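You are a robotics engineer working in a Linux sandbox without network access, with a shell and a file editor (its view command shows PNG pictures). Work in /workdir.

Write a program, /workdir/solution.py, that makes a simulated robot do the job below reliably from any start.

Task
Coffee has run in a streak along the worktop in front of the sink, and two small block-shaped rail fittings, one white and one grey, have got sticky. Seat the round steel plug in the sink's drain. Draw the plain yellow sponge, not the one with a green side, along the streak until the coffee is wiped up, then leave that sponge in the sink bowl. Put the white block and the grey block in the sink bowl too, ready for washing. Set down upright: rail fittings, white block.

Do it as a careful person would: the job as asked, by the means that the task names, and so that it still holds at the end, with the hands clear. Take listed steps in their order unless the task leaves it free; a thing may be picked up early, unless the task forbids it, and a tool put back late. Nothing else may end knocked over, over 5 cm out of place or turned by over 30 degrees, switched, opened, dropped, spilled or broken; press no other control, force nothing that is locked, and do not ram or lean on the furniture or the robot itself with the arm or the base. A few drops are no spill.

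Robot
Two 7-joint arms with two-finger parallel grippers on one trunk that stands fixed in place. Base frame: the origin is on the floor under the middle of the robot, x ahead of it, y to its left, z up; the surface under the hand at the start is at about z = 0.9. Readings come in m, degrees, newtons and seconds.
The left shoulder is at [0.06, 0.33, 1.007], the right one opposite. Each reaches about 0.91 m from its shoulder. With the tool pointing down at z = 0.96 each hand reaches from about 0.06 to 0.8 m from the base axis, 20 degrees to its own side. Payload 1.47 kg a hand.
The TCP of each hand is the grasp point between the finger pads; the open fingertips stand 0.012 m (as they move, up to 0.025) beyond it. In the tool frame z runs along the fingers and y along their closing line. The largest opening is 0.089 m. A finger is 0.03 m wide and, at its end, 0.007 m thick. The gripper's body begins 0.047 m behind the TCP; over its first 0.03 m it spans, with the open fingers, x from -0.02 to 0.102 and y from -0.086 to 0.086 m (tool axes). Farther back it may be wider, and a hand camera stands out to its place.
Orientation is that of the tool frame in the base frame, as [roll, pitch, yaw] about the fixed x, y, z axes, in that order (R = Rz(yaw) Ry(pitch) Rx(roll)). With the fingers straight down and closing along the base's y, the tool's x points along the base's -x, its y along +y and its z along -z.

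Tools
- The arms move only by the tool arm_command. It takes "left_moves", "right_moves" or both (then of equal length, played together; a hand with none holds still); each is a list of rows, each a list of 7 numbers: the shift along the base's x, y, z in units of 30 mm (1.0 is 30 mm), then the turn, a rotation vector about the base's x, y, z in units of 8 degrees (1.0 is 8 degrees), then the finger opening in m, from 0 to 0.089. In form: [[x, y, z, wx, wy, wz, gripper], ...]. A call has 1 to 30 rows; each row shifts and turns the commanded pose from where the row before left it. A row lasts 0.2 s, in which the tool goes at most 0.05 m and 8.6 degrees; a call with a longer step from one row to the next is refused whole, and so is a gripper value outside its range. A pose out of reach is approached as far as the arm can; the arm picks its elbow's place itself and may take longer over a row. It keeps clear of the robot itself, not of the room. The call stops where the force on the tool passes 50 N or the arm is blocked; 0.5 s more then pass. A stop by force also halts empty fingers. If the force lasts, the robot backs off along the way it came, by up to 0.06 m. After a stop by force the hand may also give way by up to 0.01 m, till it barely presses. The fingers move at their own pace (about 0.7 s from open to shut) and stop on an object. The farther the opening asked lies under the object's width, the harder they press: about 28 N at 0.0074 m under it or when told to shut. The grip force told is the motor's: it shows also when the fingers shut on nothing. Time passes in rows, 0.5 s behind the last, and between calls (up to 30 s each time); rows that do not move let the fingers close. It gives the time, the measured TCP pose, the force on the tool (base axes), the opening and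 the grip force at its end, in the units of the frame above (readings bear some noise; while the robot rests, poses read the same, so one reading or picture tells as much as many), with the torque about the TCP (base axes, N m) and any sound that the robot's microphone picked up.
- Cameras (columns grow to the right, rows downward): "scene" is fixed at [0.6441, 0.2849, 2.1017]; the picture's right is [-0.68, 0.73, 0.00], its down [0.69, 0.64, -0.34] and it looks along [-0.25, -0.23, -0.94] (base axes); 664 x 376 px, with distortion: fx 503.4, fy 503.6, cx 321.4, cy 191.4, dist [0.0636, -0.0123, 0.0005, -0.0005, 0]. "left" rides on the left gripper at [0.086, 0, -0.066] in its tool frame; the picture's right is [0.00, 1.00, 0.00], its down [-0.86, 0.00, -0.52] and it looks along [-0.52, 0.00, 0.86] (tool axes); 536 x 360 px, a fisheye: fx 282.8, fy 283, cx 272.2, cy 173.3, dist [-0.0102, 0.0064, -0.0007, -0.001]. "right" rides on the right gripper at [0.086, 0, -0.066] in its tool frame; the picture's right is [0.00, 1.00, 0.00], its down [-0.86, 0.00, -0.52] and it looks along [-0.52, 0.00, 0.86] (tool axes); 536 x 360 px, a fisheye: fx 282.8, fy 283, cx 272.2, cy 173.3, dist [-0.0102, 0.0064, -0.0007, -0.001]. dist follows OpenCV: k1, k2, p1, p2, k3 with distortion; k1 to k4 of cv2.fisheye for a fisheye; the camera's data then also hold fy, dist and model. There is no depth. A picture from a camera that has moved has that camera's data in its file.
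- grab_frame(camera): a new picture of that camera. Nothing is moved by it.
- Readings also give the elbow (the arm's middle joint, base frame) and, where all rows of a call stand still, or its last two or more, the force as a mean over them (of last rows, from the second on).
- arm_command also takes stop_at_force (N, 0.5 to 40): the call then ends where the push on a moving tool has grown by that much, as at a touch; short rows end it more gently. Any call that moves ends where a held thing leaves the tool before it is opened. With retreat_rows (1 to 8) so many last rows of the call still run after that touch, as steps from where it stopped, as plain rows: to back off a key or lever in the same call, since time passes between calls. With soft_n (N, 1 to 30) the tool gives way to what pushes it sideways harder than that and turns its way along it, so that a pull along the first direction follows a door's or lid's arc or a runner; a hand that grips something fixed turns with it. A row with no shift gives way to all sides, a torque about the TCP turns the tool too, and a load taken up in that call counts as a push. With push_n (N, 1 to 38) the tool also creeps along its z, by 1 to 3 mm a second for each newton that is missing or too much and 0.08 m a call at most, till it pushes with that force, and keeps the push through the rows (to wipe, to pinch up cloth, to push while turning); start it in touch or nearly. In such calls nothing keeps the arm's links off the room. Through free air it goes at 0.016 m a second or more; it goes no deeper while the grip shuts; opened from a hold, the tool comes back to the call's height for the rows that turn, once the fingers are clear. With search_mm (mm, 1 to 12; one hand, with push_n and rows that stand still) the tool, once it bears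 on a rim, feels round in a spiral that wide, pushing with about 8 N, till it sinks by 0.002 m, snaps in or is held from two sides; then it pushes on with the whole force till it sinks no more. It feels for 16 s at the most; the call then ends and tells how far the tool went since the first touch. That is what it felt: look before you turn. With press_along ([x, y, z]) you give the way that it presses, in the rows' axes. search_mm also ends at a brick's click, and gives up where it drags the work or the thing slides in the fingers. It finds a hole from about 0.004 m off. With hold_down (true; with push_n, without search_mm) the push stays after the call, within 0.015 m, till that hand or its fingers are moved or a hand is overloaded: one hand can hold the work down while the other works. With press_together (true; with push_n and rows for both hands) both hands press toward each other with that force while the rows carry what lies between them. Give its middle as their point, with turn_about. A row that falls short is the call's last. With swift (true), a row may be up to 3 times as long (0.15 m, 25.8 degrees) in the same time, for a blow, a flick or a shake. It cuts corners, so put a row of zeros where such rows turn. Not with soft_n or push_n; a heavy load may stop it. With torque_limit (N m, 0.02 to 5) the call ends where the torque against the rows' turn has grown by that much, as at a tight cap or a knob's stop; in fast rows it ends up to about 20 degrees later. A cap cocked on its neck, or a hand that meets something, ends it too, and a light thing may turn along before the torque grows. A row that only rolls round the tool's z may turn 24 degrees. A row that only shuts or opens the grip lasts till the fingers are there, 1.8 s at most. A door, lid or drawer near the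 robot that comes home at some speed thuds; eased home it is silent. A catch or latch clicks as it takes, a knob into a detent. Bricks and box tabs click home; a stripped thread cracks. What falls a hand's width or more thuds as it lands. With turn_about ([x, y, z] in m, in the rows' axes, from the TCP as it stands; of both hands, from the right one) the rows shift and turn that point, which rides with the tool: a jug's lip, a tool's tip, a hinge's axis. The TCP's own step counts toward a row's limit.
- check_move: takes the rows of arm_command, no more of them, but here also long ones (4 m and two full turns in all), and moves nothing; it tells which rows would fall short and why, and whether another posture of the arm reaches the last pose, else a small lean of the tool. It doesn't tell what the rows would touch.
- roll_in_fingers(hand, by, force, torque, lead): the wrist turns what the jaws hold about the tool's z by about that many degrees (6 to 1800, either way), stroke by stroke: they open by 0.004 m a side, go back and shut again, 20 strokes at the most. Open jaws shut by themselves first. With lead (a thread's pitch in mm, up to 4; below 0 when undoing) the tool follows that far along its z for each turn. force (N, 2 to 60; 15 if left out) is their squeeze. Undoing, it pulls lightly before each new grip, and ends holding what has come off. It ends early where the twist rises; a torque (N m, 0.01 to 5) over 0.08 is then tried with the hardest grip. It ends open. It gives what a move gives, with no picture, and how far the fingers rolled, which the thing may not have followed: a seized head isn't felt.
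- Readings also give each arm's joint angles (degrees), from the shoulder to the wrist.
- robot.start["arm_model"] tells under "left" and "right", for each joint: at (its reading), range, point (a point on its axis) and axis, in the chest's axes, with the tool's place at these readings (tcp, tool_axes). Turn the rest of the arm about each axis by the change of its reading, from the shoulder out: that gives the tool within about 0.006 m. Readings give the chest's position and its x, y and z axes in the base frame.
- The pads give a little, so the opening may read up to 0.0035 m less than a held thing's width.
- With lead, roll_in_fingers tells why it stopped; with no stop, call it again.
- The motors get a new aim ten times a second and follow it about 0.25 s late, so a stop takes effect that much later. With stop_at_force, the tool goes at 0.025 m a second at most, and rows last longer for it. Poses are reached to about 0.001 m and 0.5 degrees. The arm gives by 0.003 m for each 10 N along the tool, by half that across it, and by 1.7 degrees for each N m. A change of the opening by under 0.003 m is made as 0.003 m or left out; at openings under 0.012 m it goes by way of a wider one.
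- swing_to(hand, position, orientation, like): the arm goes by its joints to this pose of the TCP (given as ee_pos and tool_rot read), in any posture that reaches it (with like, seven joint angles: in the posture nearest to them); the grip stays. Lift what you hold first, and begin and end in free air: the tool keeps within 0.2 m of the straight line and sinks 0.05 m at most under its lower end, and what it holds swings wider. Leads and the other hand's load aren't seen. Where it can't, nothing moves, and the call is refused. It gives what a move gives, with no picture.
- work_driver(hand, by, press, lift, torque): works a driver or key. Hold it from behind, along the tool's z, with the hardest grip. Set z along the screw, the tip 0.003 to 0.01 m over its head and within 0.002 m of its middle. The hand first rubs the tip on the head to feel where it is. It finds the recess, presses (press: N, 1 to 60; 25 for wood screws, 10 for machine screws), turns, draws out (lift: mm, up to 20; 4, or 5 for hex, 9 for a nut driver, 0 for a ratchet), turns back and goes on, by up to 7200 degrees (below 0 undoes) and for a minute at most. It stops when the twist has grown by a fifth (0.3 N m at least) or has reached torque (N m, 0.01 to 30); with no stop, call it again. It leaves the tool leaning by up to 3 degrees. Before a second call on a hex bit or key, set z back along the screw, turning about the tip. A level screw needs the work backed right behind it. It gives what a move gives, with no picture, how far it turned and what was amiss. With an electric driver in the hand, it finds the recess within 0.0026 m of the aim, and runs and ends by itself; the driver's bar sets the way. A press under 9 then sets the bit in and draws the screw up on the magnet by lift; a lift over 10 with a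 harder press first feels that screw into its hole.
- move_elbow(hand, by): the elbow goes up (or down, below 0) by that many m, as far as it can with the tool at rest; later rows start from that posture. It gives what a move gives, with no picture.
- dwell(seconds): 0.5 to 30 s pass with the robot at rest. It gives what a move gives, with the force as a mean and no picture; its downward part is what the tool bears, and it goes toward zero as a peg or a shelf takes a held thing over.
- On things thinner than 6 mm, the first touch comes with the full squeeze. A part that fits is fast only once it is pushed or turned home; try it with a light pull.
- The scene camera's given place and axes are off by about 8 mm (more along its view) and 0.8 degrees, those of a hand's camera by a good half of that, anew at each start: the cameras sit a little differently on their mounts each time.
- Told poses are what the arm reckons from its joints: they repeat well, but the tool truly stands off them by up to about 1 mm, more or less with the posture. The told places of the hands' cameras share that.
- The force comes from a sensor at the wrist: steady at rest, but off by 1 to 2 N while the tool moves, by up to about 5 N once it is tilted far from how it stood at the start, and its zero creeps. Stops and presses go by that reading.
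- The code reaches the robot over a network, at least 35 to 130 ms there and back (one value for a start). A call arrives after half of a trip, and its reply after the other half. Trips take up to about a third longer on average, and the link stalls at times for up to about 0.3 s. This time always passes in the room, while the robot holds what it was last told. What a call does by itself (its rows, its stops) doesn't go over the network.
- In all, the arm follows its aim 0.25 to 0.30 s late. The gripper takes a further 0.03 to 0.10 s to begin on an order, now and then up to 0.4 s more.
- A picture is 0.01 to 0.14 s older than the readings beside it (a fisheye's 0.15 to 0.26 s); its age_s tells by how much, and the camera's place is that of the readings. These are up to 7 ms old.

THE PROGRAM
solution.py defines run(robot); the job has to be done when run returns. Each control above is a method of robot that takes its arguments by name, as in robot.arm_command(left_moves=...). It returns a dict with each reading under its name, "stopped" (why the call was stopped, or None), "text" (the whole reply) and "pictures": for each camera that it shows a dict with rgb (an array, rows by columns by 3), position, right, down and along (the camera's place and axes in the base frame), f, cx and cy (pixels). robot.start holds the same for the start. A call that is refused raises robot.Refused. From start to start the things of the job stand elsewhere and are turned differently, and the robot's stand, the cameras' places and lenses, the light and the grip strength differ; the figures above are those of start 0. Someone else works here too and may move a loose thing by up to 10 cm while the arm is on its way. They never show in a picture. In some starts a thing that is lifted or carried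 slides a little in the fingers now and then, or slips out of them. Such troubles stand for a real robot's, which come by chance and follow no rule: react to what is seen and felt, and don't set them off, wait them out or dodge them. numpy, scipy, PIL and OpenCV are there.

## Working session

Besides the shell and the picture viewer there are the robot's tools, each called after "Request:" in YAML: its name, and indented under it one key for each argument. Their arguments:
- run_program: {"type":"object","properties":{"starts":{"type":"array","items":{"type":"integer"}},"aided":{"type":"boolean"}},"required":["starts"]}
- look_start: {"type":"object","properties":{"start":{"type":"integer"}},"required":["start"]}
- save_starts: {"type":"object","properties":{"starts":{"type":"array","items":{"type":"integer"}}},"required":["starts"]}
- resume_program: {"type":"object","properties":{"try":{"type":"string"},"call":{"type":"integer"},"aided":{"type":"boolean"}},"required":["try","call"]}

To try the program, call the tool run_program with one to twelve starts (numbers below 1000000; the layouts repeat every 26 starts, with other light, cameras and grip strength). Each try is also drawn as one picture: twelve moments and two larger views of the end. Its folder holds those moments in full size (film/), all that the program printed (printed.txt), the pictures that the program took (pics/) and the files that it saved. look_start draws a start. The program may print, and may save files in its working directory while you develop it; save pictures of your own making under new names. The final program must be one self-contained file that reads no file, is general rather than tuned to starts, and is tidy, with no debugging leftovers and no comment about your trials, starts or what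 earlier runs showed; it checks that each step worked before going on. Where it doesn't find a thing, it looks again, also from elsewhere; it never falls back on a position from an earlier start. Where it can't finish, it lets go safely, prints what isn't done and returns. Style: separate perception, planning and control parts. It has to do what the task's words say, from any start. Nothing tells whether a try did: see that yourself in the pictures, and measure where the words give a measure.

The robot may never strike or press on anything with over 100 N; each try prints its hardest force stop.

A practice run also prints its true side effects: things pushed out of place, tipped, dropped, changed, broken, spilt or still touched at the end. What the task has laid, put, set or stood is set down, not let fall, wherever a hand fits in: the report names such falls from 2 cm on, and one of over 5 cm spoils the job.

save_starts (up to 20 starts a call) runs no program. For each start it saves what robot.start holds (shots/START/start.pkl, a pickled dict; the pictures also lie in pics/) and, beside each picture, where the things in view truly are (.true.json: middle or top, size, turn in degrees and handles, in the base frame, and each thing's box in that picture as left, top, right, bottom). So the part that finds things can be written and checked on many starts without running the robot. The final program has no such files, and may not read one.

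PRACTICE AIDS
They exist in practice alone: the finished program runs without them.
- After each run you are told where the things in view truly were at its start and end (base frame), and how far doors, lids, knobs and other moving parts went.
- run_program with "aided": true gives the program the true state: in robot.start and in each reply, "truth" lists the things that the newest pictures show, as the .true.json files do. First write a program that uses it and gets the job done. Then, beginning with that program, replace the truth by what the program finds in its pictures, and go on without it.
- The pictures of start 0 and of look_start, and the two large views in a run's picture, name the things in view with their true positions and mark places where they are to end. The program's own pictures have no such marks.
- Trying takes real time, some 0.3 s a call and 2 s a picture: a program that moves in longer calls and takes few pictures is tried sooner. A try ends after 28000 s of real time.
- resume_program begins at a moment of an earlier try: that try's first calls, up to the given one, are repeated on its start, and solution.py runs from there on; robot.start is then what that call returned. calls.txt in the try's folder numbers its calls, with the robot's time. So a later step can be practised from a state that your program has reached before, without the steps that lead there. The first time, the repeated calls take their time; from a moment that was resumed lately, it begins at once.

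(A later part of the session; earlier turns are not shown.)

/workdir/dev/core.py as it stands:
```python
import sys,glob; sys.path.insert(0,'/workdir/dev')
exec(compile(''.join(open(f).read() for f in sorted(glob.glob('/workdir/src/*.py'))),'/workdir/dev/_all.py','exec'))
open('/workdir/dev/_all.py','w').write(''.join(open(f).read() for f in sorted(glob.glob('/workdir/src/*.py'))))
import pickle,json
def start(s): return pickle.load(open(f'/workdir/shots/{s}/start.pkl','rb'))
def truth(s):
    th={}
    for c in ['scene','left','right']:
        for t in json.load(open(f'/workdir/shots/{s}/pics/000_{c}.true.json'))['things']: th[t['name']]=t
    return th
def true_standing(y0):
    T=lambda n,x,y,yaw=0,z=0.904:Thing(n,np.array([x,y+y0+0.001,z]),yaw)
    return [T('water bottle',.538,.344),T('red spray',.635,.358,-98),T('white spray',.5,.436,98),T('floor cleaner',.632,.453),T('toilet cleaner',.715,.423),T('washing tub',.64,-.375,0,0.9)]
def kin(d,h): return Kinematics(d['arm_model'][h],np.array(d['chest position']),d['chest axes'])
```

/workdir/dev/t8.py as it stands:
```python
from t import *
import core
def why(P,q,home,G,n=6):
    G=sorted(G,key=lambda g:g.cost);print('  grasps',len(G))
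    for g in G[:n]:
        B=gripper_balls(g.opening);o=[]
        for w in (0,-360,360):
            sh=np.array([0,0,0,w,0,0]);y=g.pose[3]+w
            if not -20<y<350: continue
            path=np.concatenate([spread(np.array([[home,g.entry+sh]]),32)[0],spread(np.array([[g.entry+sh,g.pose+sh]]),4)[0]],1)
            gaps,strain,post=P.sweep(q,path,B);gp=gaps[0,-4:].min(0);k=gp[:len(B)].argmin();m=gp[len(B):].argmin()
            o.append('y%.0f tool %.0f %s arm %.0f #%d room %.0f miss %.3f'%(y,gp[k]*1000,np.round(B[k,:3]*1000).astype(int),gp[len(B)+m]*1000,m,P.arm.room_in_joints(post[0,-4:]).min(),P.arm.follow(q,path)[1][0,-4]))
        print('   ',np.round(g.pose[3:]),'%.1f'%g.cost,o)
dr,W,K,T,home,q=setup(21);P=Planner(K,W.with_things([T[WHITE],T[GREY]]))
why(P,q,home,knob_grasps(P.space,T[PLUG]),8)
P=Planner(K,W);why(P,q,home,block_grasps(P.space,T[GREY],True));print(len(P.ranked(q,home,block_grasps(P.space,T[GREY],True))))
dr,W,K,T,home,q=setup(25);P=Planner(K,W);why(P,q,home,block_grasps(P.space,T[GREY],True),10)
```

```bash
cd /workdir; cat src/e_control.py src/f_job.py
```

```text
# ======================================================================================
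# Control
# ======================================================================================

SQUEEZED = {PLUG: 0.008, SPONGE: 0.040, WHITE: 0.025, GREY: 0.025}      # the openings asked for
LEAST_GRIP = 3.0                        # newtons; fingers that reach their opening read less


class Hand:
    """Moves one arm and keeps track of its readings and of what it holds."""

    def __init__(self, robot, name):
        self.robot, self.name = robot, name
        start = robot.start
        self.arm = Kinematics(start["arm_model"][name], np.array(start["chest position"]),
                              start["chest axes"])
        self.mount = np.zeros(6)        # its camera's mounting error
        self.grip = OPEN
        self.hold = None
        self._note(start, 0.0)

    def _note(self, reply, rough_yaw):
        turn = Rotation.from_euler("xyz", reply[f"{self.name}_tool_rot"], degrees=True)
        angles = Rotation.from_matrix(turn.as_matrix() * [-1, 1, -1]).as_euler("ZYX", degrees=True)
        self.pose = np.array([*reply[f"{self.name}_ee_pos"], rough_yaw + wrap(angles[0] - rough_yaw),
                              -angles[1], angles[2]])
        self.joints = np.radians(reply[f"{self.name}_joint angles"])
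        self.opening = reply[f"{self.name}_opening"]
        self.gripping = reply[f"{self.name}_finger_force"] > LEAST_GRIP

    def _call(self, control, rough_yaw, **arguments):
        try:
            reply = control(**arguments)
        except self.robot.Refused as refusal:
            raise Trouble(f"the robot refused: {refusal}") from refusal
        self._note(reply, rough_yaw)
        if self.hold and not self.gripping:
            name, self.hold = self.hold.thing.name, None
            raise Trouble(f"the {name} slipped out of the fingers")
        return reply["stopped"]

    def balls(self):
        return self.hold.balls if self.hold else gripper_balls(self.opening)

    def step_through(self, poses, **options):
        """Go through these poses, one to a row. Tells why the arm stopped early, if it did."""
        poses = np.vstack([self.pose, poses])
        turns = Rotation.from_matrix(tool_axes(poses))
        rows = np.column_stack([np.diff(poses[:, :3], axis=0) / 0.030,
                                (turns[1:] * turns[:-1].inv()).as_rotvec(degrees=True) / 8,
                                np.full(len(poses) - 1, self.grip)])
        for first in range(0, len(rows), 30):
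            yaws = poses[first:first + 31, 3]
            stopped = self._call(self.robot.arm_command, (yaws.min() + yaws.max()) / 2,
                                 **{f"{self.name}_moves": rows[first:first + 30].tolist()}, **options)
            if stopped:
                return stopped
        return None

    def _arrive(self, goal, stopped):
        if stopped:
            raise Trouble(f"the {self.name} arm was stopped on its way: {stopped}")
        if pose_distance(self.pose, goal) > 0.012:
            raise Trouble(f"the {self.name} arm fell short of its goal")

    def slide_to(self, pose, step=0.010, **options):
        self._arrive(pose, self.step_through(densify([self.pose, pose], step)[1:], **options))

    def feel_toward(self, pose, force, step=0.003):
        """Go slowly toward a pose. Tells whether a touch ended the move."""
        return bool(self.step_through(densify([self.pose, pose], step)[1:], stop_at_force=force))

    def follow(self, route):
        """Go along a planned route, the slower the tighter it is."""
        room = minimum_filter1d(route.clearance, 15, mode="nearest")[1:]
        steps = np.diff(route.poses, axis=0)
        rows = np.maximum(length(steps * POSE_SCALE) / np.clip(1.3 * room, 0.006, 0.036),
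                          np.abs(steps[:, 3:]).sum(1) / 7.5)
        clock = np.concatenate([[0], np.cumsum(rows + 1e-9)])
        ticks = np.linspace(0, clock[-1], int(clock[-1]) + 2)[1:]
        poses = np.column_stack([np.interp(ticks, clock, column) for column in route.poses.T])
        self._arrive(route.poses[-1], self.step_through(poses))

        if opening != self.grip:
            self.grip = float(opening)
            self.step_through([self.pose])

    def view(self, picture):
        view = View(picture, self.name, self.pose, self.balls())
        view.set_mount(self.mount)
        return view

    def look(self):
        self._call(self.robot.dwell, self.pose[3], seconds=0.5)
        return self.view(self.robot.grab_frame(camera=self.name)["pictures"][self.name])

    def take(self, thing, grasp):
        """From the grasp's entry: close on the thing and come back with it, or else without it."""
        try:
            if self.feel_toward(grasp.pose, 5, step=0.006) and length((self.pose - grasp.pose)[:3]) > 0.008:
                raise Trouble(f"the fingers met something on their way round the {thing.name}")
            self.set_grip(SQUEEZED[thing.name])
            if not self.gripping or not grasp.width - 0.008 < self.opening < grasp.opening - 0.004:
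                raise Trouble(f"the fingers got no proper hold of the {thing.name}")
            self.hold = Hold(thing, replace(grasp, pose=self.pose))
            for pose in self.hold.grasp.way_out():
                self.slide_to(pose)
        finally:
            if not self.hold:
                self.release(grasp.opening, grasp.entry)

    def set_down(self, place):
        """From over the place: lower the load till it stands, let go and draw back."""
        if not self.feel_toward(raised(place.pose, -0.015), 4):
            raise Trouble(f"the {self.hold.thing.name} did not come to stand")
        self.release(place.opening, place.entry)

    def release(self, opening, retreat):
        self.hold = None
        self.set_grip(opening)
        self.slide_to(retreat)

    def wipe(self, start, end):
        """From over the start: bring the sponge down, draw it along with a steady push, lift it."""
        self.slide_to(raised(start, HOVER), step=0.015)
        try:
            if not self.feel_toward(raised(start, -0.012), 3):
                raise Trouble("the sponge did not meet the worktop")
            self.slide_to(raised(end, self.pose[2] - end[2]), step=0.012, push_n=7)
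        finally:
            self.slide_to(raised(self.pose, 0.06), step=0.015)


# ======================================================================================
# The job
# ======================================================================================

@dataclass(frozen=True)
class Area:
    """A part of the kitchen: its corners and the poses to look at it from, given from the drain."""
    low: tuple
    high: tuple
    z: float
    hand: str
    viewpoints: list

    @property
    def region(self):
        return self.low, self.high, self.z


DRAINBOARD = Area((-0.30, 0.10), (0.28, 0.56), BOARD_Z, "left", [
    (-0.08, 0.20, 0.46, 5, 0, 0), (0.04, 0.24, 0.48, 10, 12, 0), (-0.06, 0.22, 0.47, 20, 25, 0),
    (-0.12, 0.42, 0.47, 5, 0, 0), (-0.19, 0.24, 0.42, 5, 0, 0)])
BOTTLE_CORNER = Area((-0.22, 0.18), (0.29, 0.66), BOARD_Z, "left", [
    (-0.02, 0.40, 0.51, 5, 25, 0), (0.07, 0.25, 0.51, 35, 25, 0), (-0.03, 0.04, 0.39, 50, 22, 0)])
WORKTOP = Area((-0.30, -0.62), (0.30, 0.00), WORKTOP_Z, "right", [
    (-0.04, -0.20, 0.40, -25, 10, 0), (-0.09, -0.36, 0.42, -22, 10, 0), (-0.19, -0.14, 0.36, -5, -8, 0)])
BOWL = Area((-0.19, -0.17), (0.19, 0.17), FLOOR_Z, "left", [
    (-0.07, 0.03, 0.22, 5, 0, 0), (-0.08, -0.04, 0.30, 30, 0, 0), (-0.03, 0.02, 0.28, 70, 5, 0)])
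DRAIN_VIEWPOINTS = {
    "left": [(-0.02, 0.04, 0.37, 45, 10, 0), (-0.02, 0, 0.20, 90, 0, 0), (0, 0, 0.11, 0, 20, 0)],
    "right": [(-0.02, -0.02, 0.15, -80, 0, 0), (-0.02, -0.04, 0.22, 0, 15, 0)]}
STAIN_VIEWPOINT = (-0.185, -0.13, 0.326, -5, -15, 0)
MIRROR = {"left": np.ones(6), "right": np.array([1, -1, 1, -1, 1, -1])}
SHIFTS = np.array([(0, 0, 0, 0, 0, 0), (-0.03, -0.03, 0.02, 20, 5, 0), (-0.04, 0.03, 0.03, 40, -8, 0)])
PARKED = {"left": np.array([0.30, 0.40, 1.22, 10, 0, 0]), "right": np.array([0.30, -0.45, 1.17, -25, 0, 0])}
UNSEEN_CORNERS = ((0.13, 0.47, (0.32, 0.36, 0.27)), (0.17, -0.45, (0.26, 0.38, 0.26)))

WIPE = "coffee"
STEPS = {PLUG: "seating the plug in the drain", WIPE: "wiping up the coffee",
         SPONGE: "leaving the sponge in the bowl", WHITE: "standing the white block in the bowl",
         GREY: "standing the grey block in the bowl"}
SEATED_WITHIN = 0.005
MOST_STROKES, MOST_SETBACKS = 6, 10


class Job:
    """Ties seeing, planning and moving together, and knows what is left to do."""

    def __init__(self, robot):
        self.robot = robot
        self.hands = {name: Hand(robot, name) for name in HANDS}
        self.drain = self.space = self.stain = None
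        self.things = {}                # where the things that are not in a hand were last seen
        self.fresh = set()              # those that have been seen since anything happened near them
        self.failed_grasps = []
        self.order, self.done = list(STEPS), set()

    def hand_for(self, name):
        return self.hands["right" if name == SPONGE else "left"]

    def others(self, name=None):
        return [thing for thing in self.things.values() if thing.name != name]

    def planner(self, hand, without=None):
        return Planner(hand.arm, self.space.with_things(self.others(without)))

    # ---- getting about

    def travel(self, hand, goal):
        route = self.planner(hand).route(hand.joints, hand.pose, goal, hand.balls())
        if route is None:
            raise OutOfReach(f"the {hand.name} arm has no free way")
        hand.follow(route)

    def park(self, hand):
        if pose_distance(hand.pose, PARKED[hand.name]) > 0.02:
            self.travel(hand, PARKED[hand.name])

    def make_room_for(self, hand):
        for other in self.hands.values():
            if other is not hand:
                self.park(other)

    def look_from(self, hand, viewpoints, shift):
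        """Pictures from those of the viewpoints that the hand can get to, shifted a little."""
        self.make_room_for(hand)
        views = []
        for viewpoint in viewpoints:
            try:
                self.travel(hand, np.array([*self.drain, 0, 0, 0]) + viewpoint + shift * MIRROR[hand.name])
            except OutOfReach:
                continue
            if not hand.hold:
                hand.set_grip(OPEN)
            views.append(hand.look())
        return views

    # ---- finding things

    def find_sink(self):
        """Find the drain roughly. Gives the pictures that it took."""
        pictures = self.robot.start["pictures"]
        views = [View(pictures["scene"], "scene")]
        views += [hand.view(pictures[hand.name]) for hand in self.hands.values()]
        for turn in (20, 20, 20, None):
            self.drain = find_drain(views)
            if self.drain is not None:
                return views
            if turn:
                for hand, side in zip(self.hands.values(), (1, -1)):
                    hand.slide_to(hand.pose + [-0.02, 0.02 * side, 0.02, turn * side, 0, 0], step=0.012)
                    views.append(hand.look())
        raise Trouble("the sink's drain is not in sight")

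    def get_bearings(self):
        """Find the sink, calibrate the hand cameras on its drain and map the tall things."""
        views = self.find_sink()
        unseen = [Thing("", np.array([*self.drain[:2] + (x, y), WORKTOP_Z]), size=size)
                  for x, y, size in UNSEEN_CORNERS]
        self.space = Workspace(self.drain, []).with_things(unseen)
        viewpoints = {"right": DRAIN_VIEWPOINTS["right"] + WORKTOP.viewpoints,
                      "left": DRAINBOARD.viewpoints + BOTTLE_CORNER.viewpoints + DRAIN_VIEWPOINTS["left"]}
        for shift in SHIFTS:
            for name, poses in viewpoints.items():
                views += self.look_from(self.hands[name], poses, shift)
            self.drain, mounts, sightings = calibrate(views, self.drain)
            own = {name: [view for view in views if view.camera == name] for name in HANDS}
            for name, hand in self.hands.items():
                hand.mount = mounts[name]
                for view in own[name]:
                    view.set_mount(hand.mount)
            standing = [find_tub(own["right"], self.drain, WORKTOP.region)]
            for name in BOTTLES:
                standing.append(find_bottle(own["left"], name, self.drain, BOTTLE_CORNER.region,
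                                            list(filter(None, standing))))
            calibrated = min(sightings.count(name) for name in HANDS) >= 3
            if calibrated and all(standing):
                break
        if not calibrated:
            raise Trouble("the hand cameras do not see the drain")
        self.space = Workspace(self.drain, filter(None, standing))
        self.note(own["left"], [PLUG, *BLOCKS], DRAINBOARD)
        self.note(own["right"], [SPONGE], WORKTOP)

    def note(self, views, names, area):
        """Remember those of the named things that the pictures show in an area."""
        unsought = [thing for thing in self.things.values() if thing.name not in names]
        found = find_things(views, names, self.drain, area.region, unsought) if views else []
        self.things.update({thing.name: thing for thing in found})
        self.fresh = self.fresh - set(names) | {thing.name for thing in found}

    def find(self, name):
        """Look for a thing in all the areas, and again from elsewhere, unless it was just seen."""
        areas = [WORKTOP, BOWL, DRAINBOARD] if name == SPONGE else [DRAINBOARD, BOWL, WORKTOP]
        for shift, area in itertools.product(SHIFTS, areas):
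            if name in self.fresh:
                break
            names = {name} | (set(BLOCKS) - self.done if area is DRAINBOARD else set())
            views = self.look_from(self.hands[area.hand], area.viewpoints, shift)
            self.note(views, sorted(names), area)
        if name not in self.fresh:
            raise Trouble(f"the {name} is not to be found")
        return self.things[name]

    def look_for_stain(self, brownness):
        """The stained points of the worktop, from the first viewpoint that shows it."""
        hand = self.hands["right"]
        for shift in SHIFTS:
            for view in self.look_from(hand, [STAIN_VIEWPOINT], shift):
                stain = find_stain(view, self.drain, brownness)
                if stain is not None:
                    return stain
        raise Trouble("the worktop before the sink is not in sight")

    # ---- handling things

    def pick_up(self, name):
        hand, doubted = self.hand_for(name), None
        for _ in range(4):
            thing = self.find(name)
            self.make_room_for(hand)
            plan = plan_pick(self.planner(hand, name), hand.joints, hand.pose, thing,
                             self.others(name), self.failed_grasps)
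            self.fresh.discard(name)
            if plan is None:
                raise OutOfReach(f"there is no room for the hand round the {name}")
            grasp, route = plan
            hand.set_grip(grasp.opening)
            hand.follow(route)
            if still_there(hand.look(), thing) or (doubted and length(doubted.foot - thing.foot) < 0.004):
                self.failed_grasps.append(grasp.pose)
                hand.take(thing, grasp)
                self.failed_grasps.pop()
                del self.things[name]
                return
            doubted = thing
        raise Trouble(f"the {name} does not stay in its place")

    def put_in_bowl(self, hand):
        hold = hand.hold
        self.make_room_for(hand)
        plan = plan_put(self.planner(hand), hand.joints, hand.pose, hold, self.others())
        if plan is None:
            raise Trouble(f"there is no room in the bowl for the {hold.thing.name}")
        place, route = plan
        hand.follow(route)
        hand.set_down(place)
        self.things[hold.thing.name] = hold.thing_at(place.pose)

    def check_bowl(self, name, hand):
        """See that this thing, and all that went into the bowl before it, stand as they should."""
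        names, views = sorted(self.done - {WIPE} | {name}), [hand.look()]
        for shift in SHIFTS:
            views += self.look_from(hand, BOWL.viewpoints * MIRROR[hand.name], shift)
            self.note(views, names, BOWL)
            if self.fresh.issuperset(names):
                break
        amiss = set(names) - self.fresh
        if length(self.things[PLUG].foot - self.drain) > SEATED_WITHIN:
            amiss.add(PLUG)
        self.done = (self.done | {name}) - amiss
        self.fresh = self.fresh - set(BLOCKS)
        if amiss:
            raise Trouble(f"not in its place in the bowl: {', '.join(sorted(amiss))}")

    def bring(self, name):
        hand = self.hand_for(name)
        if not hand.hold:
            self.pick_up(name)
        self.put_in_bowl(hand)
        self.check_bowl(name, hand)

    def wipe_up(self):
        """Wipe till the worktop looks clean after two strokes in a row."""
        hand = self.hand_for(SPONGE)
        if self.stain is None:
            stain = self.look_for_stain(COFFEE)
            if not len(stain):
                raise Trouble("there is no coffee in sight")
            self.stain = stain
        if not hand.hold:
            self.pick_up(SPONGE)
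        clean_looks = 0
        for stroke in range(MOST_STROKES):
            start, end = wiping_stroke(hand.hold, self.drain, self.stain, 0.002 + 0.003 * (stroke % 2))
            self.travel(hand, raised(start, 0.08))
            hand.wipe(start, end)
            clean_looks = 0 if len(self.look_for_stain(COFFEE_FILM)) else clean_looks + 1
            if clean_looks == 2:
                break
        if not clean_looks and len(self.look_for_stain(COFFEE)):
            self.put_in_bowl(hand)
            raise Trouble("coffee is left on the worktop")
        self.done.add(WIPE)

    # ---- the whole

    def left_to_do(self):
        return [step for step in self.order if step not in self.done]

    def work(self):
        self.get_bearings()
        setbacks = 0
        while self.left_to_do():
            step = self.left_to_do()[0]
            try:
                self.wipe_up() if step == WIPE else self.bring(step)
            except Trouble as trouble:
                print(f"Setback in {STEPS[step]}: {trouble}")
                setbacks += 1
                if setbacks == MOST_SETBACKS:
                    raise
                if isinstance(trouble, OutOfReach) and step in BLOCKS and not self.hand_for(step).hold:
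                    self.order.append(self.order.pop(self.order.index(step)))

    def withdraw(self):
        """Set down whatever is still held, and take the hands away."""
        for hand in self.hands.values():
            try:
                if hand.hold:
                    opening, above = hand.hold.grasp.opening, hand.pose
                    if hand.feel_toward(raised(above, FLOOR_Z - above[2]), 4, step=0.005):
                        hand.release(opening, above)
                if self.space:
                    self.park(hand)
            except Trouble as trouble:
                print(f"The {hand.name} hand is not clear: {trouble}")


def run(robot):
    job = Job(robot)
    try:
        job.work()
    except Trouble as trouble:
        print(f"Stopped: {trouble}")
    job.withdraw()
    for step in job.left_to_do():
        print(f"Not done: {STEPS[step]}")
```

```bash
cd /workdir; cat src/b_see.py
```

```text
# ======================================================================================
# Perception
# ======================================================================================

DRAIN_MATCH = 0.30
LEAST_SCORE = {PLUG: 0.50, SPONGE: 0.30, WHITE: 0.56, GREY: 0.56}
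CLOSE_SCORE = {PLUG: 0.42, SPONGE: 0.45, WHITE: 0.60, GREY: 0.60}
COFFEE, COFFEE_FILM = 0.25, 0.06        # how much browner than the bare worktop they look


class View:
    """A picture together with the camera that took it."""

    def __init__(self, picture, camera, tool=None, balls=None):
        self.camera = camera
        self.rgb = np.ascontiguousarray(picture["rgb"])
        self.grey = cv2.cvtColor(self.rgb, cv2.COLOR_RGB2GRAY).astype(np.float32)
        self.focal = np.array([picture["f"], picture.get("fy", picture["f"])])
        self.centre = np.array([picture["cx"], picture["cy"]])
        self.dist = np.array(picture["dist"], float)
        self.fisheye = picture["model"] == "fisheye"
        axes = np.array([picture["right"], picture["down"], picture["along"]]).T
        place = picture["position"] if tool is None else tool[:3] + tool_axes(tool) @ CAMERA_ON_TOOL
        self.told = np.array(place, float), Rotation.from_matrix(axes).as_matrix()
        self.tool, self.balls = tool, balls
        self._edges = {}
        self.set_mount(np.zeros(6))

    def set_mount(self, error):
        """Allow for the camera's mounting error: a shift and a turn (radians) in its own axes."""
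        position, axes = self.told
        self.position = position + axes @ error[:3]
        self.axes = axes @ Rotation.from_rotvec(error[3:]).as_matrix()
        self._clear = None

    @property
    def clear(self):
        """An image that is 1 where neither the hand nor its load is in the way."""
        if self._clear is None:
            self._clear = np.pad(np.ones_like(self.grey[4:, 4:]), 2)
            if self.tool is not None:
                centres = self.balls[:, :3] @ tool_axes(self.tool).T + self.tool[:3]
                depths = length(centres - self.position)
                for pixel, radius, depth in zip(self.project(centres), self.balls[:, 3], depths):
                    if depth > 0.055 and radius < 0.02:
                        cv2.circle(self._clear, pixel.round().astype(int).tolist(),
                                   int(self.focal[0] * (radius + 0.002) / depth), 0, -1)
        return self._clear

    def edges(self, channel):
        if channel not in self._edges:
            self._edges[channel] = edge_field(blur(channel(self), 0.7), 0.015)
        return self._edges[channel]

    def project(self, points):
        local = (np.asarray(points, float) - self.position) @ self.axes
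        k = self.dist
        if self.fisheye:
            off_axis = np.hypot(local[..., 0], local[..., 1]) + 1e-12
            angle = np.minimum(np.arctan2(off_axis, local[..., 2]), 1.6)
            bent = angle * np.polyval([k[3], k[2], k[1], k[0], 1], angle ** 2)
            flat = local[..., :2] * (bent / off_axis)[..., None]
        else:
            flat = local[..., :2] / np.maximum(local[..., 2:], 1e-3)
            spread_squared = np.minimum((flat ** 2).sum(-1, keepdims=True), 2.0)
            flat = flat * np.polyval([k[4], k[1], k[0], 1], spread_squared)
        return flat * self.focal + self.centre

    def read(self, image, points):
        """The values of an image of this view at the places of these points."""
        pixels = self.project(points).astype(np.float32)
        rows = pixels.reshape(-1, 1, 2) if pixels.ndim < 3 else pixels.reshape(-1, pixels.shape[-2], 2)
        values = [cv2.remap(image, rows[i:i + 30000], None, cv2.INTER_LINEAR)
                  for i in range(0, len(rows), 30000)]
        return np.concatenate(values).reshape(pixels.shape[:-1] + image.shape[2:])


def plane(low, high, z, cell):
    """A level grid of points, as an array of rows (along x) and columns (along y)."""
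    xs, ys = (np.arange(a, b, cell) for a, b in zip(low[:2], high[:2]))
    return lattice(xs, ys, [z]).reshape(len(xs), len(ys), 3)


def blur(image, sigma):
    return cv2.GaussianBlur(image, (0, 0), sigma)


def spot_drain(view, centre, reach, cell):
    """Match the strainer's dark rings on the bowl's floor. Gives its middle and the match."""
    half = int(1.2 * DRAIN_RADIUS / cell)
    radius = np.hypot(*np.ogrid[-half:half + 1, -half:half + 1]) * cell
    rings = -sum(np.exp(-((radius - ring) / width) ** 2) for ring, width in DRAIN_RINGS)
    rings = rings.astype(np.float32)
    span = np.add(reach, half * cell)
    floor = plane(centre[:2] - span, centre[:2] + span, FLOOR_Z, cell)
    shade = np.log(view.read(view.grey, floor) + 20)
    shade, rings = (blur(image, 0.001 / cell) - blur(image, 0.004 / cell) for image in (shade, rings))
    match = cv2.matchTemplate(shade, rings, cv2.TM_CCOEFF_NORMED)
    row, column = np.unravel_index(match.argmax(), match.shape)
    peak = match[max(row - 1, 0):row + 2, max(column - 1, 0):column + 2]
    if peak.shape != (3, 3):
        return centre, 0.0
    shift = [(a - c) / (2 * (a - 2 * b + c) - 1e-9) for a, b, c in (peak[:, 1], peak[1])]
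    return floor[row + half, column + half] + cell * np.array([*shift, 0]), match[row, column]


def find_drain(views):
    """Roughly where the drain is, if two pictures agree on it."""
    ahead = np.array([0.50, 0.0, FLOOR_Z])
    spots = [spot_drain(view, ahead, (0.22, 0.40), 0.001) for view in views]
    spots = np.array([spot for spot, match in spots if match > DRAIN_MATCH])
    groups = [spots[length(spots - spot) < 0.05] for spot in spots]
    best = max(groups, key=len, default=[])
    return np.median(best, axis=0) if len(best) > 1 else None


def calibrate(views, drain):
    """Fit the drain's place and the hand cameras' mounting errors to pictures of the drain."""
    sightings = []
    for view in views:
        view.set_mount(np.zeros(6))
        spot, match = spot_drain(view, drain, (0.03, 0.03), 0.0005)
        if view.camera in HANDS and match > DRAIN_MATCH:
            sightings.append((view, view.project(spot)))
    expected = np.array([0.005] * 3 + [0.008] * 3)

    def unpack(values):
        return drain + [*values[:2] * 0.01, 0], dict(zip(HANDS, values[2:].reshape(2, 6) * expected))

    def misfit(values):
        middle, mounts = unpack(values)
        for view, _ in sightings:
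            view.set_mount(mounts[view.camera])
        return np.concatenate([(view.project(middle) - pixel) / 0.3 for view, pixel in sightings]
                              + [values[2:]])
    fit = least_squares(misfit, np.zeros(14), loss="soft_l1", f_scale=2.0)
    return (*unpack(fit.x), [view.camera for view, _ in sightings])


def drain_is_bare(views, drain):
    """Whether the strainer's holes show, rather than the plug's smooth face."""
    ring = drain + circle(72) * np.linspace(0.016, 0.029, 10)[:, None, None]
    contrasts = [view.read(shade(view) - blur(shade(view), 2.0), ring).std()
                 for view in views if view.read(view.clear, ring).mean() > 0.9]
    return not contrasts or np.median(contrasts) > 0.08


def edge_field(image, noise):
    """The edges of an image as doubled directions (cosine, sine) that fade where they are faint."""
    down, across = np.gradient(image)
    field = np.stack([down ** 2 - across ** 2, 2 * down * across], -1)
    return field / (down ** 2 + across ** 2 + noise ** 2)[..., None]


def level_edges(views, channel, grid, cell):
    """The edges that the views agree on when they are laid on one level grid."""
    total, weight = 0, 0.5
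    for view in views:
        seen = cv2.erode(view.read(view.clear, grid), np.ones((5, 5)))[..., None]
        total = total + seen * edge_field(blur(view.read(channel(view), grid), 0.8), 10 * cell)
        weight = weight + seen
    return total / weight


def shade(view):
    return np.log(view.grey + 20)


def yellowness(view):
    red, green, blue = np.moveaxis(np.log(view.rgb.astype(np.float32) + 20), -1, 0)
    return 0.5 * (green - blue) - 0.3 * np.abs(red - green)


def channel_of(thing):
    return yellowness if thing.name == SPONGE else shade


def outline_match(edges, outline, normals, cell):
    """How well a level outline lies along the edges, with its middle at each cell."""
    half = int(np.abs(outline).max() / cell) + 1
    kernels = np.zeros((2 * half + 1, 2 * half + 1, 2), np.float32)
    doubled = np.stack([normals[:, 0] ** 2 - normals[:, 1] ** 2, 2 * normals[:, 0] * normals[:, 1]], 1)
    np.add.at(kernels, tuple(np.round(outline[:, :2] / cell).astype(int).T + half), doubled / len(outline))
    return sum(cv2.filter2D(edges[..., i], -1, kernels[..., i], borderType=cv2.BORDER_CONSTANT)
               for i in range(2))


def peaks(scores, apart, count):
    """The cells of the highest scores that lie some cells apart."""
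    scores, found = scores.copy(), []
    for _ in range(count):
        row, column = np.unravel_index(scores.argmax(), scores.shape)
        found.append((row, column))
        scores[max(row - apart, 0):row + apart, max(column - apart, 0):column + apart] = -np.inf
    return found


def edge_model(thing, eye=None):
    """Points on a thing's edges, with the edges' directions, in its own frame.

    These are the edges seen from the eye, or those of its top if there is no eye."""
    if thing.name == PLUG:
        rings = [(PLUG_RADIUS, PLUG_THICKNESS, 48), (KNOB_RADIUS, PLUG_HEIGHT - 0.001, 16)]
        rings = [(circle(count) * radius + [0, 0, z], circle(count) @ turn_z(90).T)
                 for radius, z, count in rings[:1 if eye is None else 2]]
        return tuple(np.concatenate(parts) for parts in zip(*rings))
    points, directions = [], []
    for axis, first, second in lattice(range(3), [-1, 1], [-1, 1]):
        direction = np.eye(3)[int(axis)]
        faces = np.roll(direction, 1) * first, np.roll(direction, 2) * second
        on_top = (faces[0] + faces[1])[2] > 0
        inset = 0.0007 + (0 if on_top else OVERHANG.get(thing.name, 0)) * np.array([1, 1, 0])
        half = np.array(thing.size) / 2 - inset
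        middle = (faces[0] + faces[1]) * half + [0, 0, thing.size[2] / 2]
        if on_top if eye is None else max(face @ (thing.local(eye) - middle) for face in faces) > 0:
            count = 14 if on_top else 7
            points.append(middle + np.linspace(-0.8, 0.8, count)[:, None] * direction * half)
            directions.append(np.tile(direction, (count, 1)))
    return np.concatenate(points), np.concatenate(directions)


def edge_support(view, field, points, directions):
    """How well a picture's edges run along those of these points that are in sight."""
    along = view.project(points + directions * 0.001) - view.project(points)
    across, down = (along / (length(along)[:, None] + 1e-9)).T
    found = view.read(field, points)
    agreement = found[:, 0] * (across ** 2 - down ** 2) - found[:, 1] * 2 * across * down
    seen = view.read(view.clear, points)
    return agreement @ seen / max(seen.sum(), 0.6 * len(seen))


def fit_edges(views, guess):
    """Shift and turn a thing till its edges lie on those of the pictures."""
    def placed(values):
        turn = 0 if guess.name == PLUG else 2 * values[2]
        return replace(guess, foot=guess.foot + [*values[:2] * 0.001, 0], yaw=guess.yaw + turn)

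    def supports(values, fields):
        thing, turn = placed(values), turn_z(placed(values).yaw)
        return np.array([edge_support(view, field, thing.points(points), directions @ turn.T)
                         for view, field, (points, directions) in zip(views, fields, models)])

    models = [edge_model(guess, view.position) for view in views]
    sharp = [view.edges(channel_of(guess)) for view in views]
    values = np.zeros(3)
    for fields, step in (([blur(field, 1.5) for field in sharp], 2.0), (sharp, 0.7)):
        simplex = values + step * np.vstack([np.zeros(3), np.eye(3)])
        values = minimize(lambda v: -supports(v, fields).sum(), values, method="Nelder-Mead",
                          options={"initial_simplex": simplex, "xatol": 0.1, "fatol": 0.01}).x
    return replace(placed(values), score=np.sort(supports(values, sharp))[-3:].mean())


def candidates(views, model, low, high, count, cell=0.0015):
    """The likeliest places of a thing between two corners of the surface that it stands on."""
    outline, directions = edge_model(model)
    grid = plane(low, high, model.foot[2] + outline[0, 2], cell)
    edges = blur(level_edges(views, channel_of(model), grid, cell), 0.7)
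    yaws = [0] if model.name == PLUG else range(0, 180, 6)
    scores = np.array([outline_match(edges, outline @ turn_z(yaw).T, directions @ turn_z(yaw + 90).T, cell)
                       for yaw in yaws])
    best, turns = scores.max(0), np.array(yaws, float)[scores.argmax(0)]
    return [replace(model, foot=np.array([*grid[at][:2], model.foot[2]]), yaw=turns[at], score=best[at])
            for at in peaks(best, int(0.02 / cell), count)]


def coloured(rgb, colour):
    """Which of these pixels have one of the named colours."""
    hue, spread_of_hue, least_saturation = COLOURS[colour]
    hsv = cv2.cvtColor(rgb.reshape(-1, 1, 3), cv2.COLOR_RGB2HSV).reshape(rgb.shape) * [2.0, 1 / 255, 1]
    return ((np.abs(wrap(hsv[..., 0] - hue)) < spread_of_hue) & (hsv[..., 1] > least_saturation)
            & (hsv[..., 2] > 35))


def depth_in_colour(view, colour):
    """How many pixels deep each pixel lies in a patch of this colour; negative outside."""
    mask = coloured(cv2.blur(view.rgb, (3, 3)), colour).astype(np.uint8)
    inside, outside = (cv2.distanceTransform(m, cv2.DIST_L2, 5) for m in (mask, 1 - mask))
    return np.minimum(inside, 200) - np.minimum(outside, 200)


def colour_share(views, thing, colour):
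    """The share of a thing's body that has this colour, in the view where it is greatest."""
    steps = np.linspace(-0.42, 0.42, 7)
    points = thing.points(lattice(steps, steps, steps + 0.5) * thing.size)
    seen = [view.read(view.clear, points) for view in views]
    return max(coloured(view.read(view.rgb, points), colour) @ clear / max(clear.sum(), len(points) / 2)
               for view, clear in zip(views, seen))


def looks_right(views, thing, drain):
    """Whether the pictures bear out a fitted thing, rather than something of a like shape."""
    if thing.score < LEAST_SCORE[thing.name]:
        return False
    if thing.name == SPONGE:
        return colour_share(views, thing, "yellow") > 0.7 and colour_share(views, thing, "green") < 0.08
    if thing.name == PLUG and length(thing.foot - drain) < 0.015:
        return not drain_is_bare(views, drain)
    return True


def find_things(views, names, drain, region, others=()):
    """Those of the named things that stand in a region, each at a place of its own."""
    low, high, z = region
    choices = []
    for name in names:
        model = Thing(name, np.array([0, 0, z]), size=SIZES[name])
        fits = []
        for guess in candidates(views, model, drain[:2] + low, drain[:2] + high, 4):
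            guess.foot[2] = surface_z(guess.foot - drain)
            if abs(guess.foot[2] - z) < 0.01 and apart([guess, *others]):
                fit = fit_edges(views, guess)
                if looks_right(views, fit, drain):
                    fits.append((guess.score + fit.score, [fit]))
        choices.append(fits + [(0, [])])
    totals = [(sum(score for score, _ in choice), [fit for _, fits in choice for fit in fits])
              for choice in itertools.product(*choices)]
    return max((total for total in totals if apart(total[1])), key=lambda total: total[0])[1]


def still_there(view, thing):
    """Whether a close view shows a thing where it was found."""
    fit = fit_edges([view], thing)
    return fit.score > CLOSE_SCORE[thing.name] and length(fit.foot - thing.foot) < 0.006


def apart(things):
    return all(length(a.foot - b.foot) > 0.03 for a, b in itertools.combinations(things, 2))


def find_bottle(views, name, drain, region, others):
    """Find a bottle by its coloured marks: balls that just fill patches of its colour."""
    shape, (low, high, z) = BOTTLES[name], region
    marks = np.array(shape.marks)
    depths = [depth_in_colour(view, shape.colour) for view in views]

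    def scores(places):
        turns = Rotation.from_euler("z", places[:, 2], degrees=True).as_matrix()
        centres = marks[:, :3] @ np.swapaxes(turns, 1, 2) + (places * [1, 1, 0] + [0, 0, z])[:, None]
        total, weight = 0, 1.0
        for view, depth in zip(views, depths):
            spare = (view.read(depth, centres) * length(centres - view.position) / view.focal[0]
                     - marks[:, 3])
            seen = view.read(view.clear, centres)
            total = total + seen * np.exp(-(np.where(spare > 0, 0.4, 1) * spare / 0.007) ** 2 / 2)
            weight = weight + seen
        return (total / weight).mean(-1)

    yaws, nudges = (np.arange(0, 360, 20), [-2000, 0, 2000]) if shape.tubes else ([0], [0])
    places = lattice(*(drain[i] + np.arange(low[i], high[i], 0.008) for i in range(2)), yaws)
    for other in others:
        places = places[length(places[:, :2] - other.foot[:2]) > 0.055]
    for step in (0.004, 0.002, 0.001, 0.0005):
        around = lattice([-1, 0, 1], [-1, 0, 1], nudges) * step
        places = (places[np.argsort(-scores(places))[:12], None] + around).reshape(-1, 3)
    found = scores(places)
    x, y, yaw = places[found.argmax()]
    return Thing(name, np.array([x, y, z]), yaw, score=found.max()) if found.max() > 0.35 else None


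def find_tub(views, drain, region, cell=0.002):
    """Find the washing tub by its round rim."""
    low, high, z = region
    grid = plane(drain[:2] + low, drain[:2] + high, z + TUB_RIM_HEIGHT, cell)
    edges = blur(level_edges(views, shade, grid, cell), 0.7)
    match = outline_match(edges, circle(120) * TUB_RIM_RADIUS, circle(120), cell)
    at = peaks(match, 1, 1)[0]
    return Thing(TUB, np.array([*grid[at][:2], z]), score=match[at]) if match[at] > 0.3 else None


def find_stain(view, drain, brownness):
    """The points where the worktop before the sink is that brown; None if it is not in sight."""
    grid = plane(drain[:2] + [WORKTOP_FRONT + 0.005, SINK_LOW[1]],
                 drain[:2] + [SINK_LOW[0] - 0.002, BOWL_HALF[1]], WORKTOP_Z, 0.001)
    clear = view.read(view.clear, grid) * ~coloured(view.read(view.rgb, grid), "yellow")
    seen = cv2.erode(clear, np.ones((7, 7))) > 0.99
    if seen.mean() < 0.5:
        return None
    red, _, blue = np.moveaxis(np.log(blur(view.read(view.rgb.astype(np.float32), grid), 1.5) + 5), -1, 0)
    brown = (red - blue > np.percentile((red - blue)[seen], 20) + brownness) & seen
    return grid[cv2.morphologyEx(brown.astype(np.uint8), cv2.MORPH_OPEN, np.ones((4, 4))) > 0]
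```

```bash
cd /workdir; cat dev/t.py dev/t9.py dev/wrap.py dev/data.py; cat runs/011_start107/log.txt | cut -c1-200 | tail -40; ls runs | tail -20
```

```text
from core import *
import time
def true_standing(y0):
    T=lambda n,x,y,yaw=0,z=0.904:Thing(n,np.array([x,y+y0+0.001,z]),yaw)
    return [T('water bottle',.538,.344),T('red spray',.635,.358,-98),T('white spray',.5,.431,88),T('floor cleaner',.621,.453),T('toilet cleaner',.715,.423),T('washing tub',.64,-.379,0,0.9)]
def setup(s):
    th=truth(s);d=start(s);dr=np.array(th['sink drain']['top']);W=Workspace(dr,true_standing(dr[1]));K=kin(d,'left')
    mk=lambda n,m:Thing(m,np.array(th[n]['centre'][:2]+[.904]),th[n]['yaw'],SIZES[m])
    T={PLUG:mk('sink plug',PLUG),WHITE:mk('rail bracket',WHITE),GREY:mk('rail end block',GREY)}
    home=np.r_[dr,0,0,0]+DRAINBOARD.viewpoints[-1];q=Planner(K,W).route(K.rest,np.r_[K.tcp,0,0,0],home,gripper_balls(.089)).joints
    return dr,W,K,T,home,q
def one(dr,W,K,T,home,q,n):
    t0=time.time();others=[t for k,t in T.items() if k!=n];P=Planner(K,W.with_things(others))
    plan=plan_pick(P,q,home,T[n],others,[])
    if not plan: return None,'%s FAIL %.0fs'%(n[:3],time.time()-t0)
    g,r=plan;h=Hold(T[n],g);on=P.check(r.joints,[g.entry,g.pose],gripper_balls(g.opening));pl,r2=plan_put(P,r.joints,g.entry,h,others)
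    return h.thing_at(pl.pose),'%s c%.1f %s sk%.0f clr%s %.0fs'%(n[:3],g.cost,np.round(g.pose[3:]).astype(int),wrap(g.pose[3]-T[n].yaw,90) if n!=PLUG else 0,[int(x.clearance.min()*1000) for x in(r,on,r2)],time.time()-t0)
if __name__=='__main__':
  for s in map(int,sys.argv[1:]):
    dr,W,K,T,home,q=setup(s);o=[]
    for n in (PLUG,WHITE,GREY):
        t,m=one(dr,W,K,T,home,q,n);o.append(m)
        if t: T[n]=t
        if n==PLUG: T[SPONGE]=Thing(SPONGE,dr+[-.08,-.06,0],0,SIZES[SPONGE])
    print(s,' | '.join(o),flush=True)
exec(open('t8.py').read().split('dr,W,K,T')[0])
def allgrasps(space,block,skews,sides,keep):
    tilt, offset, depth = lattice(np.arange(-55, 56, 5), [-0.015,-0.010, -0.005, 0, 0.005, 0.010,0.015],[0.008, 0.014, 0.020]).T
    grasps = []
    for quarter, skew, side, gap in lattice(range(4), skews, sides, [0.005]):
        depth_across, width = block.size[:2] if quarter % 2 == 0 else block.size[1::-1]
        span = width * np.cos(np.radians(skew)) + depth_across * abs(np.sin(np.radians(skew)))
        opening = span + 0.025 * abs(np.sin(np.radians(side))) + 2 * gap
        if opening > 0.089: continue
        poses = np.zeros((len(tilt), 6))
        poses[:, 3], poses[:, 4], poses[:, 5] = block.yaw + 90 * quarter + skew, tilt, side
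        axes = tool_axes(poses)
        poses[:, :3] = (block.foot + [0, 0, 0.68 * block.size[2]] + axes[..., 0] * offset[:, None]- axes[..., 2] * (fingertip_reach(width) - depth)[:, None])
        costs = ((tilt / 45) ** 2 + np.abs(offset) * 40 + (0.020 - depth) * 40+ (skew / 14) ** 2 + (side / 8) ** 2 + (0.012 - gap) * 90)
        grasps += with_entries(space, poses, costs, opening, width, keep)
    return grasps
for s in (21,25):
    dr,W,K,T,home,q=setup(s);P=Planner(K,W);t0=time.time()
    G=allgrasps(W,T[GREY],np.arange(-28,29,3.5),np.arange(-20,21,2.5),30);print(s,len(G),time.time()-t0)
    R=P.ranked(q,home,G,1500);print(len(R),time.time()-t0)
    for g in R[:8]: print('  ',np.round(g.pose[:3]-T[GREY].foot,3),'skew %.0f'%wrap(g.pose[3]-T[GREY].yaw,90),'%.1f'%g.cost,end='');why(P,q,home,[g])


import pickle, traceback, sys
LOG=[];DATA=[];TRUTH={};NOW=[0]
def log(*a): LOG.append('%.0f '%NOW[0]+' '.join(str(x) for x in a))
NAME={PLUG:'sink plug',SPONGE:'yellow sponge',WHITE:'rail bracket',GREY:'rail end block'}
class Spy:
    def __init__(s,r): s.r=r;s.start=r.start;s.Refused=r.Refused;s.note(r.start);s.n=0
    def note(s,rep):
        t=rep.get('truth',[])
        if isinstance(t,dict): t=t.get('things',sum([v if isinstance(v,list) else v['things'] for v in t.values()],[]))
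        for x in t:
            n=x['name'];o=TRUTH.get(n)
            if o and 'centre' in x and 'strip' not in n and n not in NAME.values() and length(np.subtract(x['centre'],o['centre']))>0.002: log('  MOVED',n,o['centre'],x['centre'])
            TRUTH[n]=x
    def __getattr__(s,n):
        def f(**k):
            rep=getattr(s.r,n)(**k);s.n+=1;NOW[0]=rep.get('time',NOW[0]);s.note(rep);s.last=rep
            if rep['stopped'] and 'changed by as much' not in rep['stopped']: log('  STOP call',s.n,rep['stopped'])
            for l in rep['text'].split('\n'):
                if 'sound' in l or 'heard' in l: log('  SOUND',l)
            if n=='grab_frame': s.pic=rep['pictures'][k['camera']]
            return rep
        return f
def _wrap(c,name,after=None,before=None):
    f=getattr(c,name) if c else globals()[name]
    def g(*a,**k):
        if before: before(*a)
        r=f(*a,**k)
        if after: after(r,*a)
        return r
    setattr(c,name,g) if c else globals().__setitem__(name,g)
def desc(t):
    o='%s %s y%.0f s%.2f'%(t.name[:5],np.round(t.foot,3).tolist(),t.yaw,t.score);T=TRUTH.get(NAME.get(t.name))
    if T: o+=' err%s'%np.round((t.foot[:2]-T['centre'][:2])*1000).astype(int).tolist()+(' TILT%s'%T['tilt'] if T.get('tilt') else '')
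    return o
def inhand(h,n):
    T=TRUTH.get(NAME[n]);return T and (np.round((np.array(T['centre'])-h.pose[:3])@tool_axes(h.pose)*1000).tolist(),T.get('tilt'))
_wrap(Hand,'look',lambda v,h:DATA.append(dict(tag='/'.join(f.name for f in traceback.extract_stack()[-7:-2] if f.name not in('g','work','run','_run','look_from')),cam=h.name,pic=h.robot.pic,tool=h.pose,opening=h.opening,balls=v.balls,truth=copy.deepcopy(TRUTH),t=NOW[0],call=h.robot.n)))
_wrap(None,'find_things',lambda r,V,names,*a:log('found',len(V),[n[:5] for n in names],' | '.join(desc(t) for t in r)))
_wrap(None,'calibrate',lambda r,*a:log('cal',np.round(r[0],4),r[2].count('left'),r[2].count('right')))
_wrap(None,'find_bottle',lambda r,V,n,dr,*a:STAND.append(r and '%s %s %.0f s%.2f'%(n[:3],np.round((r.foot-dr)[:2]*1000).astype(int).tolist(),r.yaw,r.score)))
_wrap(None,'find_tub',lambda r,V,dr,*a:STAND.append(r and 'tub %s s%.2f'%(np.round((r.foot-dr)[:2]*1000).astype(int).tolist(),r.score)))
STAND=[]
_wrap(Job,'get_bearings',lambda r,j:log(*STAND))
_wrap(None,'still_there',lambda r,v,t:log('  entry',r,desc(fit_edges([v],t))))
_wrap(None,'plan_pick',lambda r,P,q,p,t,*a:log('pick',t.name,r and (np.round(r[0].pose,3).tolist(),'c%.1f op%.3f clr%.3f'%(r[0].cost,r[0].opening,r[1].clearance.min()))))
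_wrap(None,'find_stain',lambda r,*a:log('  stain',a[2],r is not None and len(r)))
_wrap(Hand,'take',lambda r,h,t,g:log('  took op',h.opening,'short %.4f'%length((h.hold.grasp.pose-g.pose)[:3]),'call',h.robot.n))
_wrap(Hand,'release',None,lambda h,o,r:log('  release at',np.round(h.pose,3).tolist(),'op',h.opening,'call',h.robot.n,h.hold and 'dz %.4f'%(h.hold.thing_at(h.pose).foot[2]-FLOOR_Z)))
def print(*a): log('PRINT',*a);sys.stdout.write(' '.join(map(str,a))[:150]+'\n')
_run=run
def run(robot):
    spy=Spy(robot)
    for c,p in robot.start['pictures'].items(): DATA.append(dict(tag='start',cam=c,pic=p,tool=None,opening=0,balls=None,truth=copy.deepcopy(TRUTH),t=0,call=0))
    try: _run(spy)
    except Exception: log(traceback.format_exc()[-900:]);print('crash')
    log('end')
    open('log.txt','w').write('\n'.join(LOG)+'\n');pickle.dump(DATA,open('data.pkl','wb'))
from core import *
def load(s,run='008'):
    D=pickle.load(open(f'/workdir/runs/{run}_start{s}/data.pkl','rb'))
    for d in D: d['view']=View(d['pic'],d['cam'],d['tool'],gripper_balls(d['opening'] or 0))
    return D
def grid(ims,cols,out,scale=1.0):
    h=max(i.shape[0] for i in ims);w=max(i.shape[1] for i in ims);rows=(len(ims)+cols-1)//cols
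    M=np.zeros((rows*h,cols*w,3),np.uint8)
    for k,i in enumerate(ims): M[k//cols*h:k//cols*h+i.shape[0],k%cols*w:k%cols*w+i.shape[1]]=i
    cv2.imwrite(out,cv2.resize(M,None,fx=scale,fy=scale,interpolation=cv2.INTER_CUBIC if scale>1 else cv2.INTER_AREA)[...,::-1])
def lab(im,t):
    im=np.ascontiguousarray(im).copy();cv2.putText(im,str(t),(3,14),0,0.45,(255,0,0),1);return im
import os
def loadc(s,run='008'):
    D=load(s,run);f=f'/workdir/runs/{run}_start{s}/cal.pkl'
    if not os.path.exists(f):
        c,M,n=calibrate([d['view'] for d in D if d['tag']=='start' or d['tag'][0] in 'LR'],find_drain([d['view'] for d in D[:3]]));pickle.dump((c,M),open(f,'wb'));print('cal',s,n.count('left'),n.count('right'))
    c,M=pickle.load(open(f,'rb'))
    for d in D:
        if d['cam'] in M: d['view'].set_mount(M[d['cam']])
    return D,c
SS=(28,29,31,32,33,37,38,41,43,46,47,51)
def tubes(im,v,T,o,n=3):
    for r,pts in T:
        pts=np.array(pts)+o
        for a,b in zip(pts,pts[1:]):
            ax=(b-a)/length(b-a);u=np.cross(ax,[1,0,0.1]);u/=length(u);w=np.cross(ax,u);c=circle(40)
            for t in np.linspace(0,1,n):
                P=a+(b-a)*t+r*(c[:,:1]*u+c[:,1:2]*w)
                for q in v.project(P): cv2.circle(im,tuple(int(x) for x in q),1,(0,255,0),-1)

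NAME={'sink plug':PLUG,'yellow sponge':SPONGE,'rail bracket':WHITE,'rail end block':GREY}
def tt(d,n):
    t=d['truth'][n]
    if 'corners' in t:
        c=np.array(t['corners']);e=c[0]-c[1];return Thing(SPONGE,np.r_[t['centre'][:2],t['centre'][2]-.016],np.degrees(np.arctan2(e[1],e[0])),SIZES[SPONGE])
    return Thing(NAME[n],np.r_[t['centre'][:2],t['foot_top_z'][0]],t['yaw'],tuple(t['size']))
def tags(D,*T): return [d for d in D if d['tag'] in T]
def views(D,*T): return [d['view'] for d in tags(D,*T)]
def crop(v,thing,edges=None,half=0.05,px=220,draw=True):
    c=thing.foot+[0,0,thing.size[2]/2];q=v.project(c);r=max(12,v.focal[0]*half/length(c-v.position));k=px/(2*r)
    im=cv2.warpAffine(v.rgb,np.array([[k,0,px/2-k*q[0]],[0,k,px/2-k*q[1]]]),(px,px),flags=cv2.INTER_CUBIC)
    if edges:
        for p in v.project(thing.points(edges(thing,v.position)[0])): cv2.circle(im,tuple(((p-q)*k+px/2).round().astype(int).tolist()),1,(255,0,0),-1)
    return im

import re
def loadn(run):
    """data of a wrap.py run"""
    p=glob.glob(f'/workdir/runs/{run}*')[0];D=pickle.load(open(p+'/data.pkl','rb'))
    for d in D:
        if d['tool'] is None: d['view']=View(d['pic'],d['cam'])
        else: d['view']=View(d['pic'],d['cam'],d['tool'],d['balls'])
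    f=p+'/cal.pkl'
    if not os.path.exists(f):
        V=[d['view'] for d in D if 'get_bearings' in d['tag']];c,M,n=calibrate(V,find_drain([d['view'] for d in D[:3]]));pickle.dump((c,M),open(f,'wb'))
    c,M=pickle.load(open(f,'rb'))
    for d in D:
        if d['cam'] in M and d['tool'] is not None: d['view'].set_mount(M[d['cam']])
    return D,c
209 found 4 ['plug', 'yello'] plug [0.486, -0.047, 0.754] y0 s0.76 err[0, 2] | yello [0.563, -0.113, 0.754] y50 s0.70 err[0, 0]
231 found 5 ['grey ', 'white'] grey  [0.621, 0.157, 0.904] y126 s0.78 err[-2, -1] | white [0.426, 0.181, 0.904] y27 s0.73 err[-1, 0]
231 pick white block ([0.426, 0.181, 0.944, 26.946, 0.0, 0.0], 'c0.6 op0.062 clr0.030')
240   entry True white [0.425, 0.18, 0.904] y28 s0.84 err[-2, -1]
246   took op 0.0395 short 0.0001 call 150
254   release at [0.405, 0.009, 0.794, 56.5, -0.1, 0.1] op 0.0395 call 152 dz 0.0005
269 found 4 ['plug', 'white', 'yello'] plug [0.486, -0.048, 0.754] y0 s0.71 err[0, 1] | white [0.404, 0.009, 0.754] y57 s0.75 err[-1, -1] | yello [0.56, -0.113, 0.754] y52 s0.62 err[-3, 0]
286 found 5 ['grey '] grey  [0.62, 0.158, 0.904] y126 s0.78 err[-3, 0]
286 pick grey block None
286 PRINT Setback in standing the grey block in the bowl: there is no room for the hand round the grey block
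308 found 5 ['grey '] grey  [0.621, 0.158, 0.904] y126 s0.79 err[-2, 0]
308 pick grey block None
308 PRINT Setback in standing the grey block in the bowl: there is no room for the hand round the grey block
332 found 5 ['grey '] grey  [0.62, 0.158, 0.904] y126 s0.79 err[-3, 0]
332 pick grey block None
332 PRINT Setback in standing the grey block in the bowl: there is no room for the hand round the grey block
356 found 5 ['grey '] grey  [0.621, 0.158, 0.904] y126 s0.77 err[-2, 0]
356 pick grey block None
356 PRINT Setback in standing the grey block in the bowl: there is no room for the hand round the grey block
380 found 5 ['grey '] grey  [0.62, 0.157, 0.904] y125 s0.79 err[-3, -1]
380 pick grey block None
380 PRINT Setback in standing the grey block in the bowl: there is no room for the hand round the grey block
405 found 5 ['grey '] grey  [0.62, 0.157, 0.904] y125 s0.79 err[-3, -1]
405 pick grey block None
405 PRINT Setback in standing the grey block in the bowl: there is no room for the hand round the grey block
428 found 5 ['grey '] grey  [0.62, 0.158, 0.904] y126 s0.78 err[-3, 0]
428 pick grey block None
428 PRINT Setback in standing the grey block in the bowl: there is no room for the hand round the grey block
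454 found 5 ['grey '] grey  [0.621, 0.158, 0.904] y126 s0.77 err[-2, 0]
454 pick grey block None
454 PRINT Setback in standing the grey block in the bowl: there is no room for the hand round the grey block
480 found 5 ['grey '] grey  [0.62, 0.158, 0.904] y125 s0.78 err[-3, 0]
480 pick grey block None
480 PRINT Setback in standing the grey block in the bowl: there is no room for the hand round the grey block
505 found 5 ['grey '] grey  [0.621, 0.158, 0.904] y126 s0.79 err[-2, 0]
505 pick grey block None
505 PRINT Setback in standing the grey block in the bowl: there is no room for the hand round the grey block
505 PRINT Stopped: there is no room for the hand round the grey block
516 PRINT Not done: standing the grey block in the bowl
516 end
008_start46
008_start47
008_start51
009_start69
009_start73
009_start77
010_start52
010_start99
011_start106
011_start107
011_start109
011_start110
011_start111
011_start115
011_start116
011_start119
011_start124
011_start126
011_start127
011_start129
```

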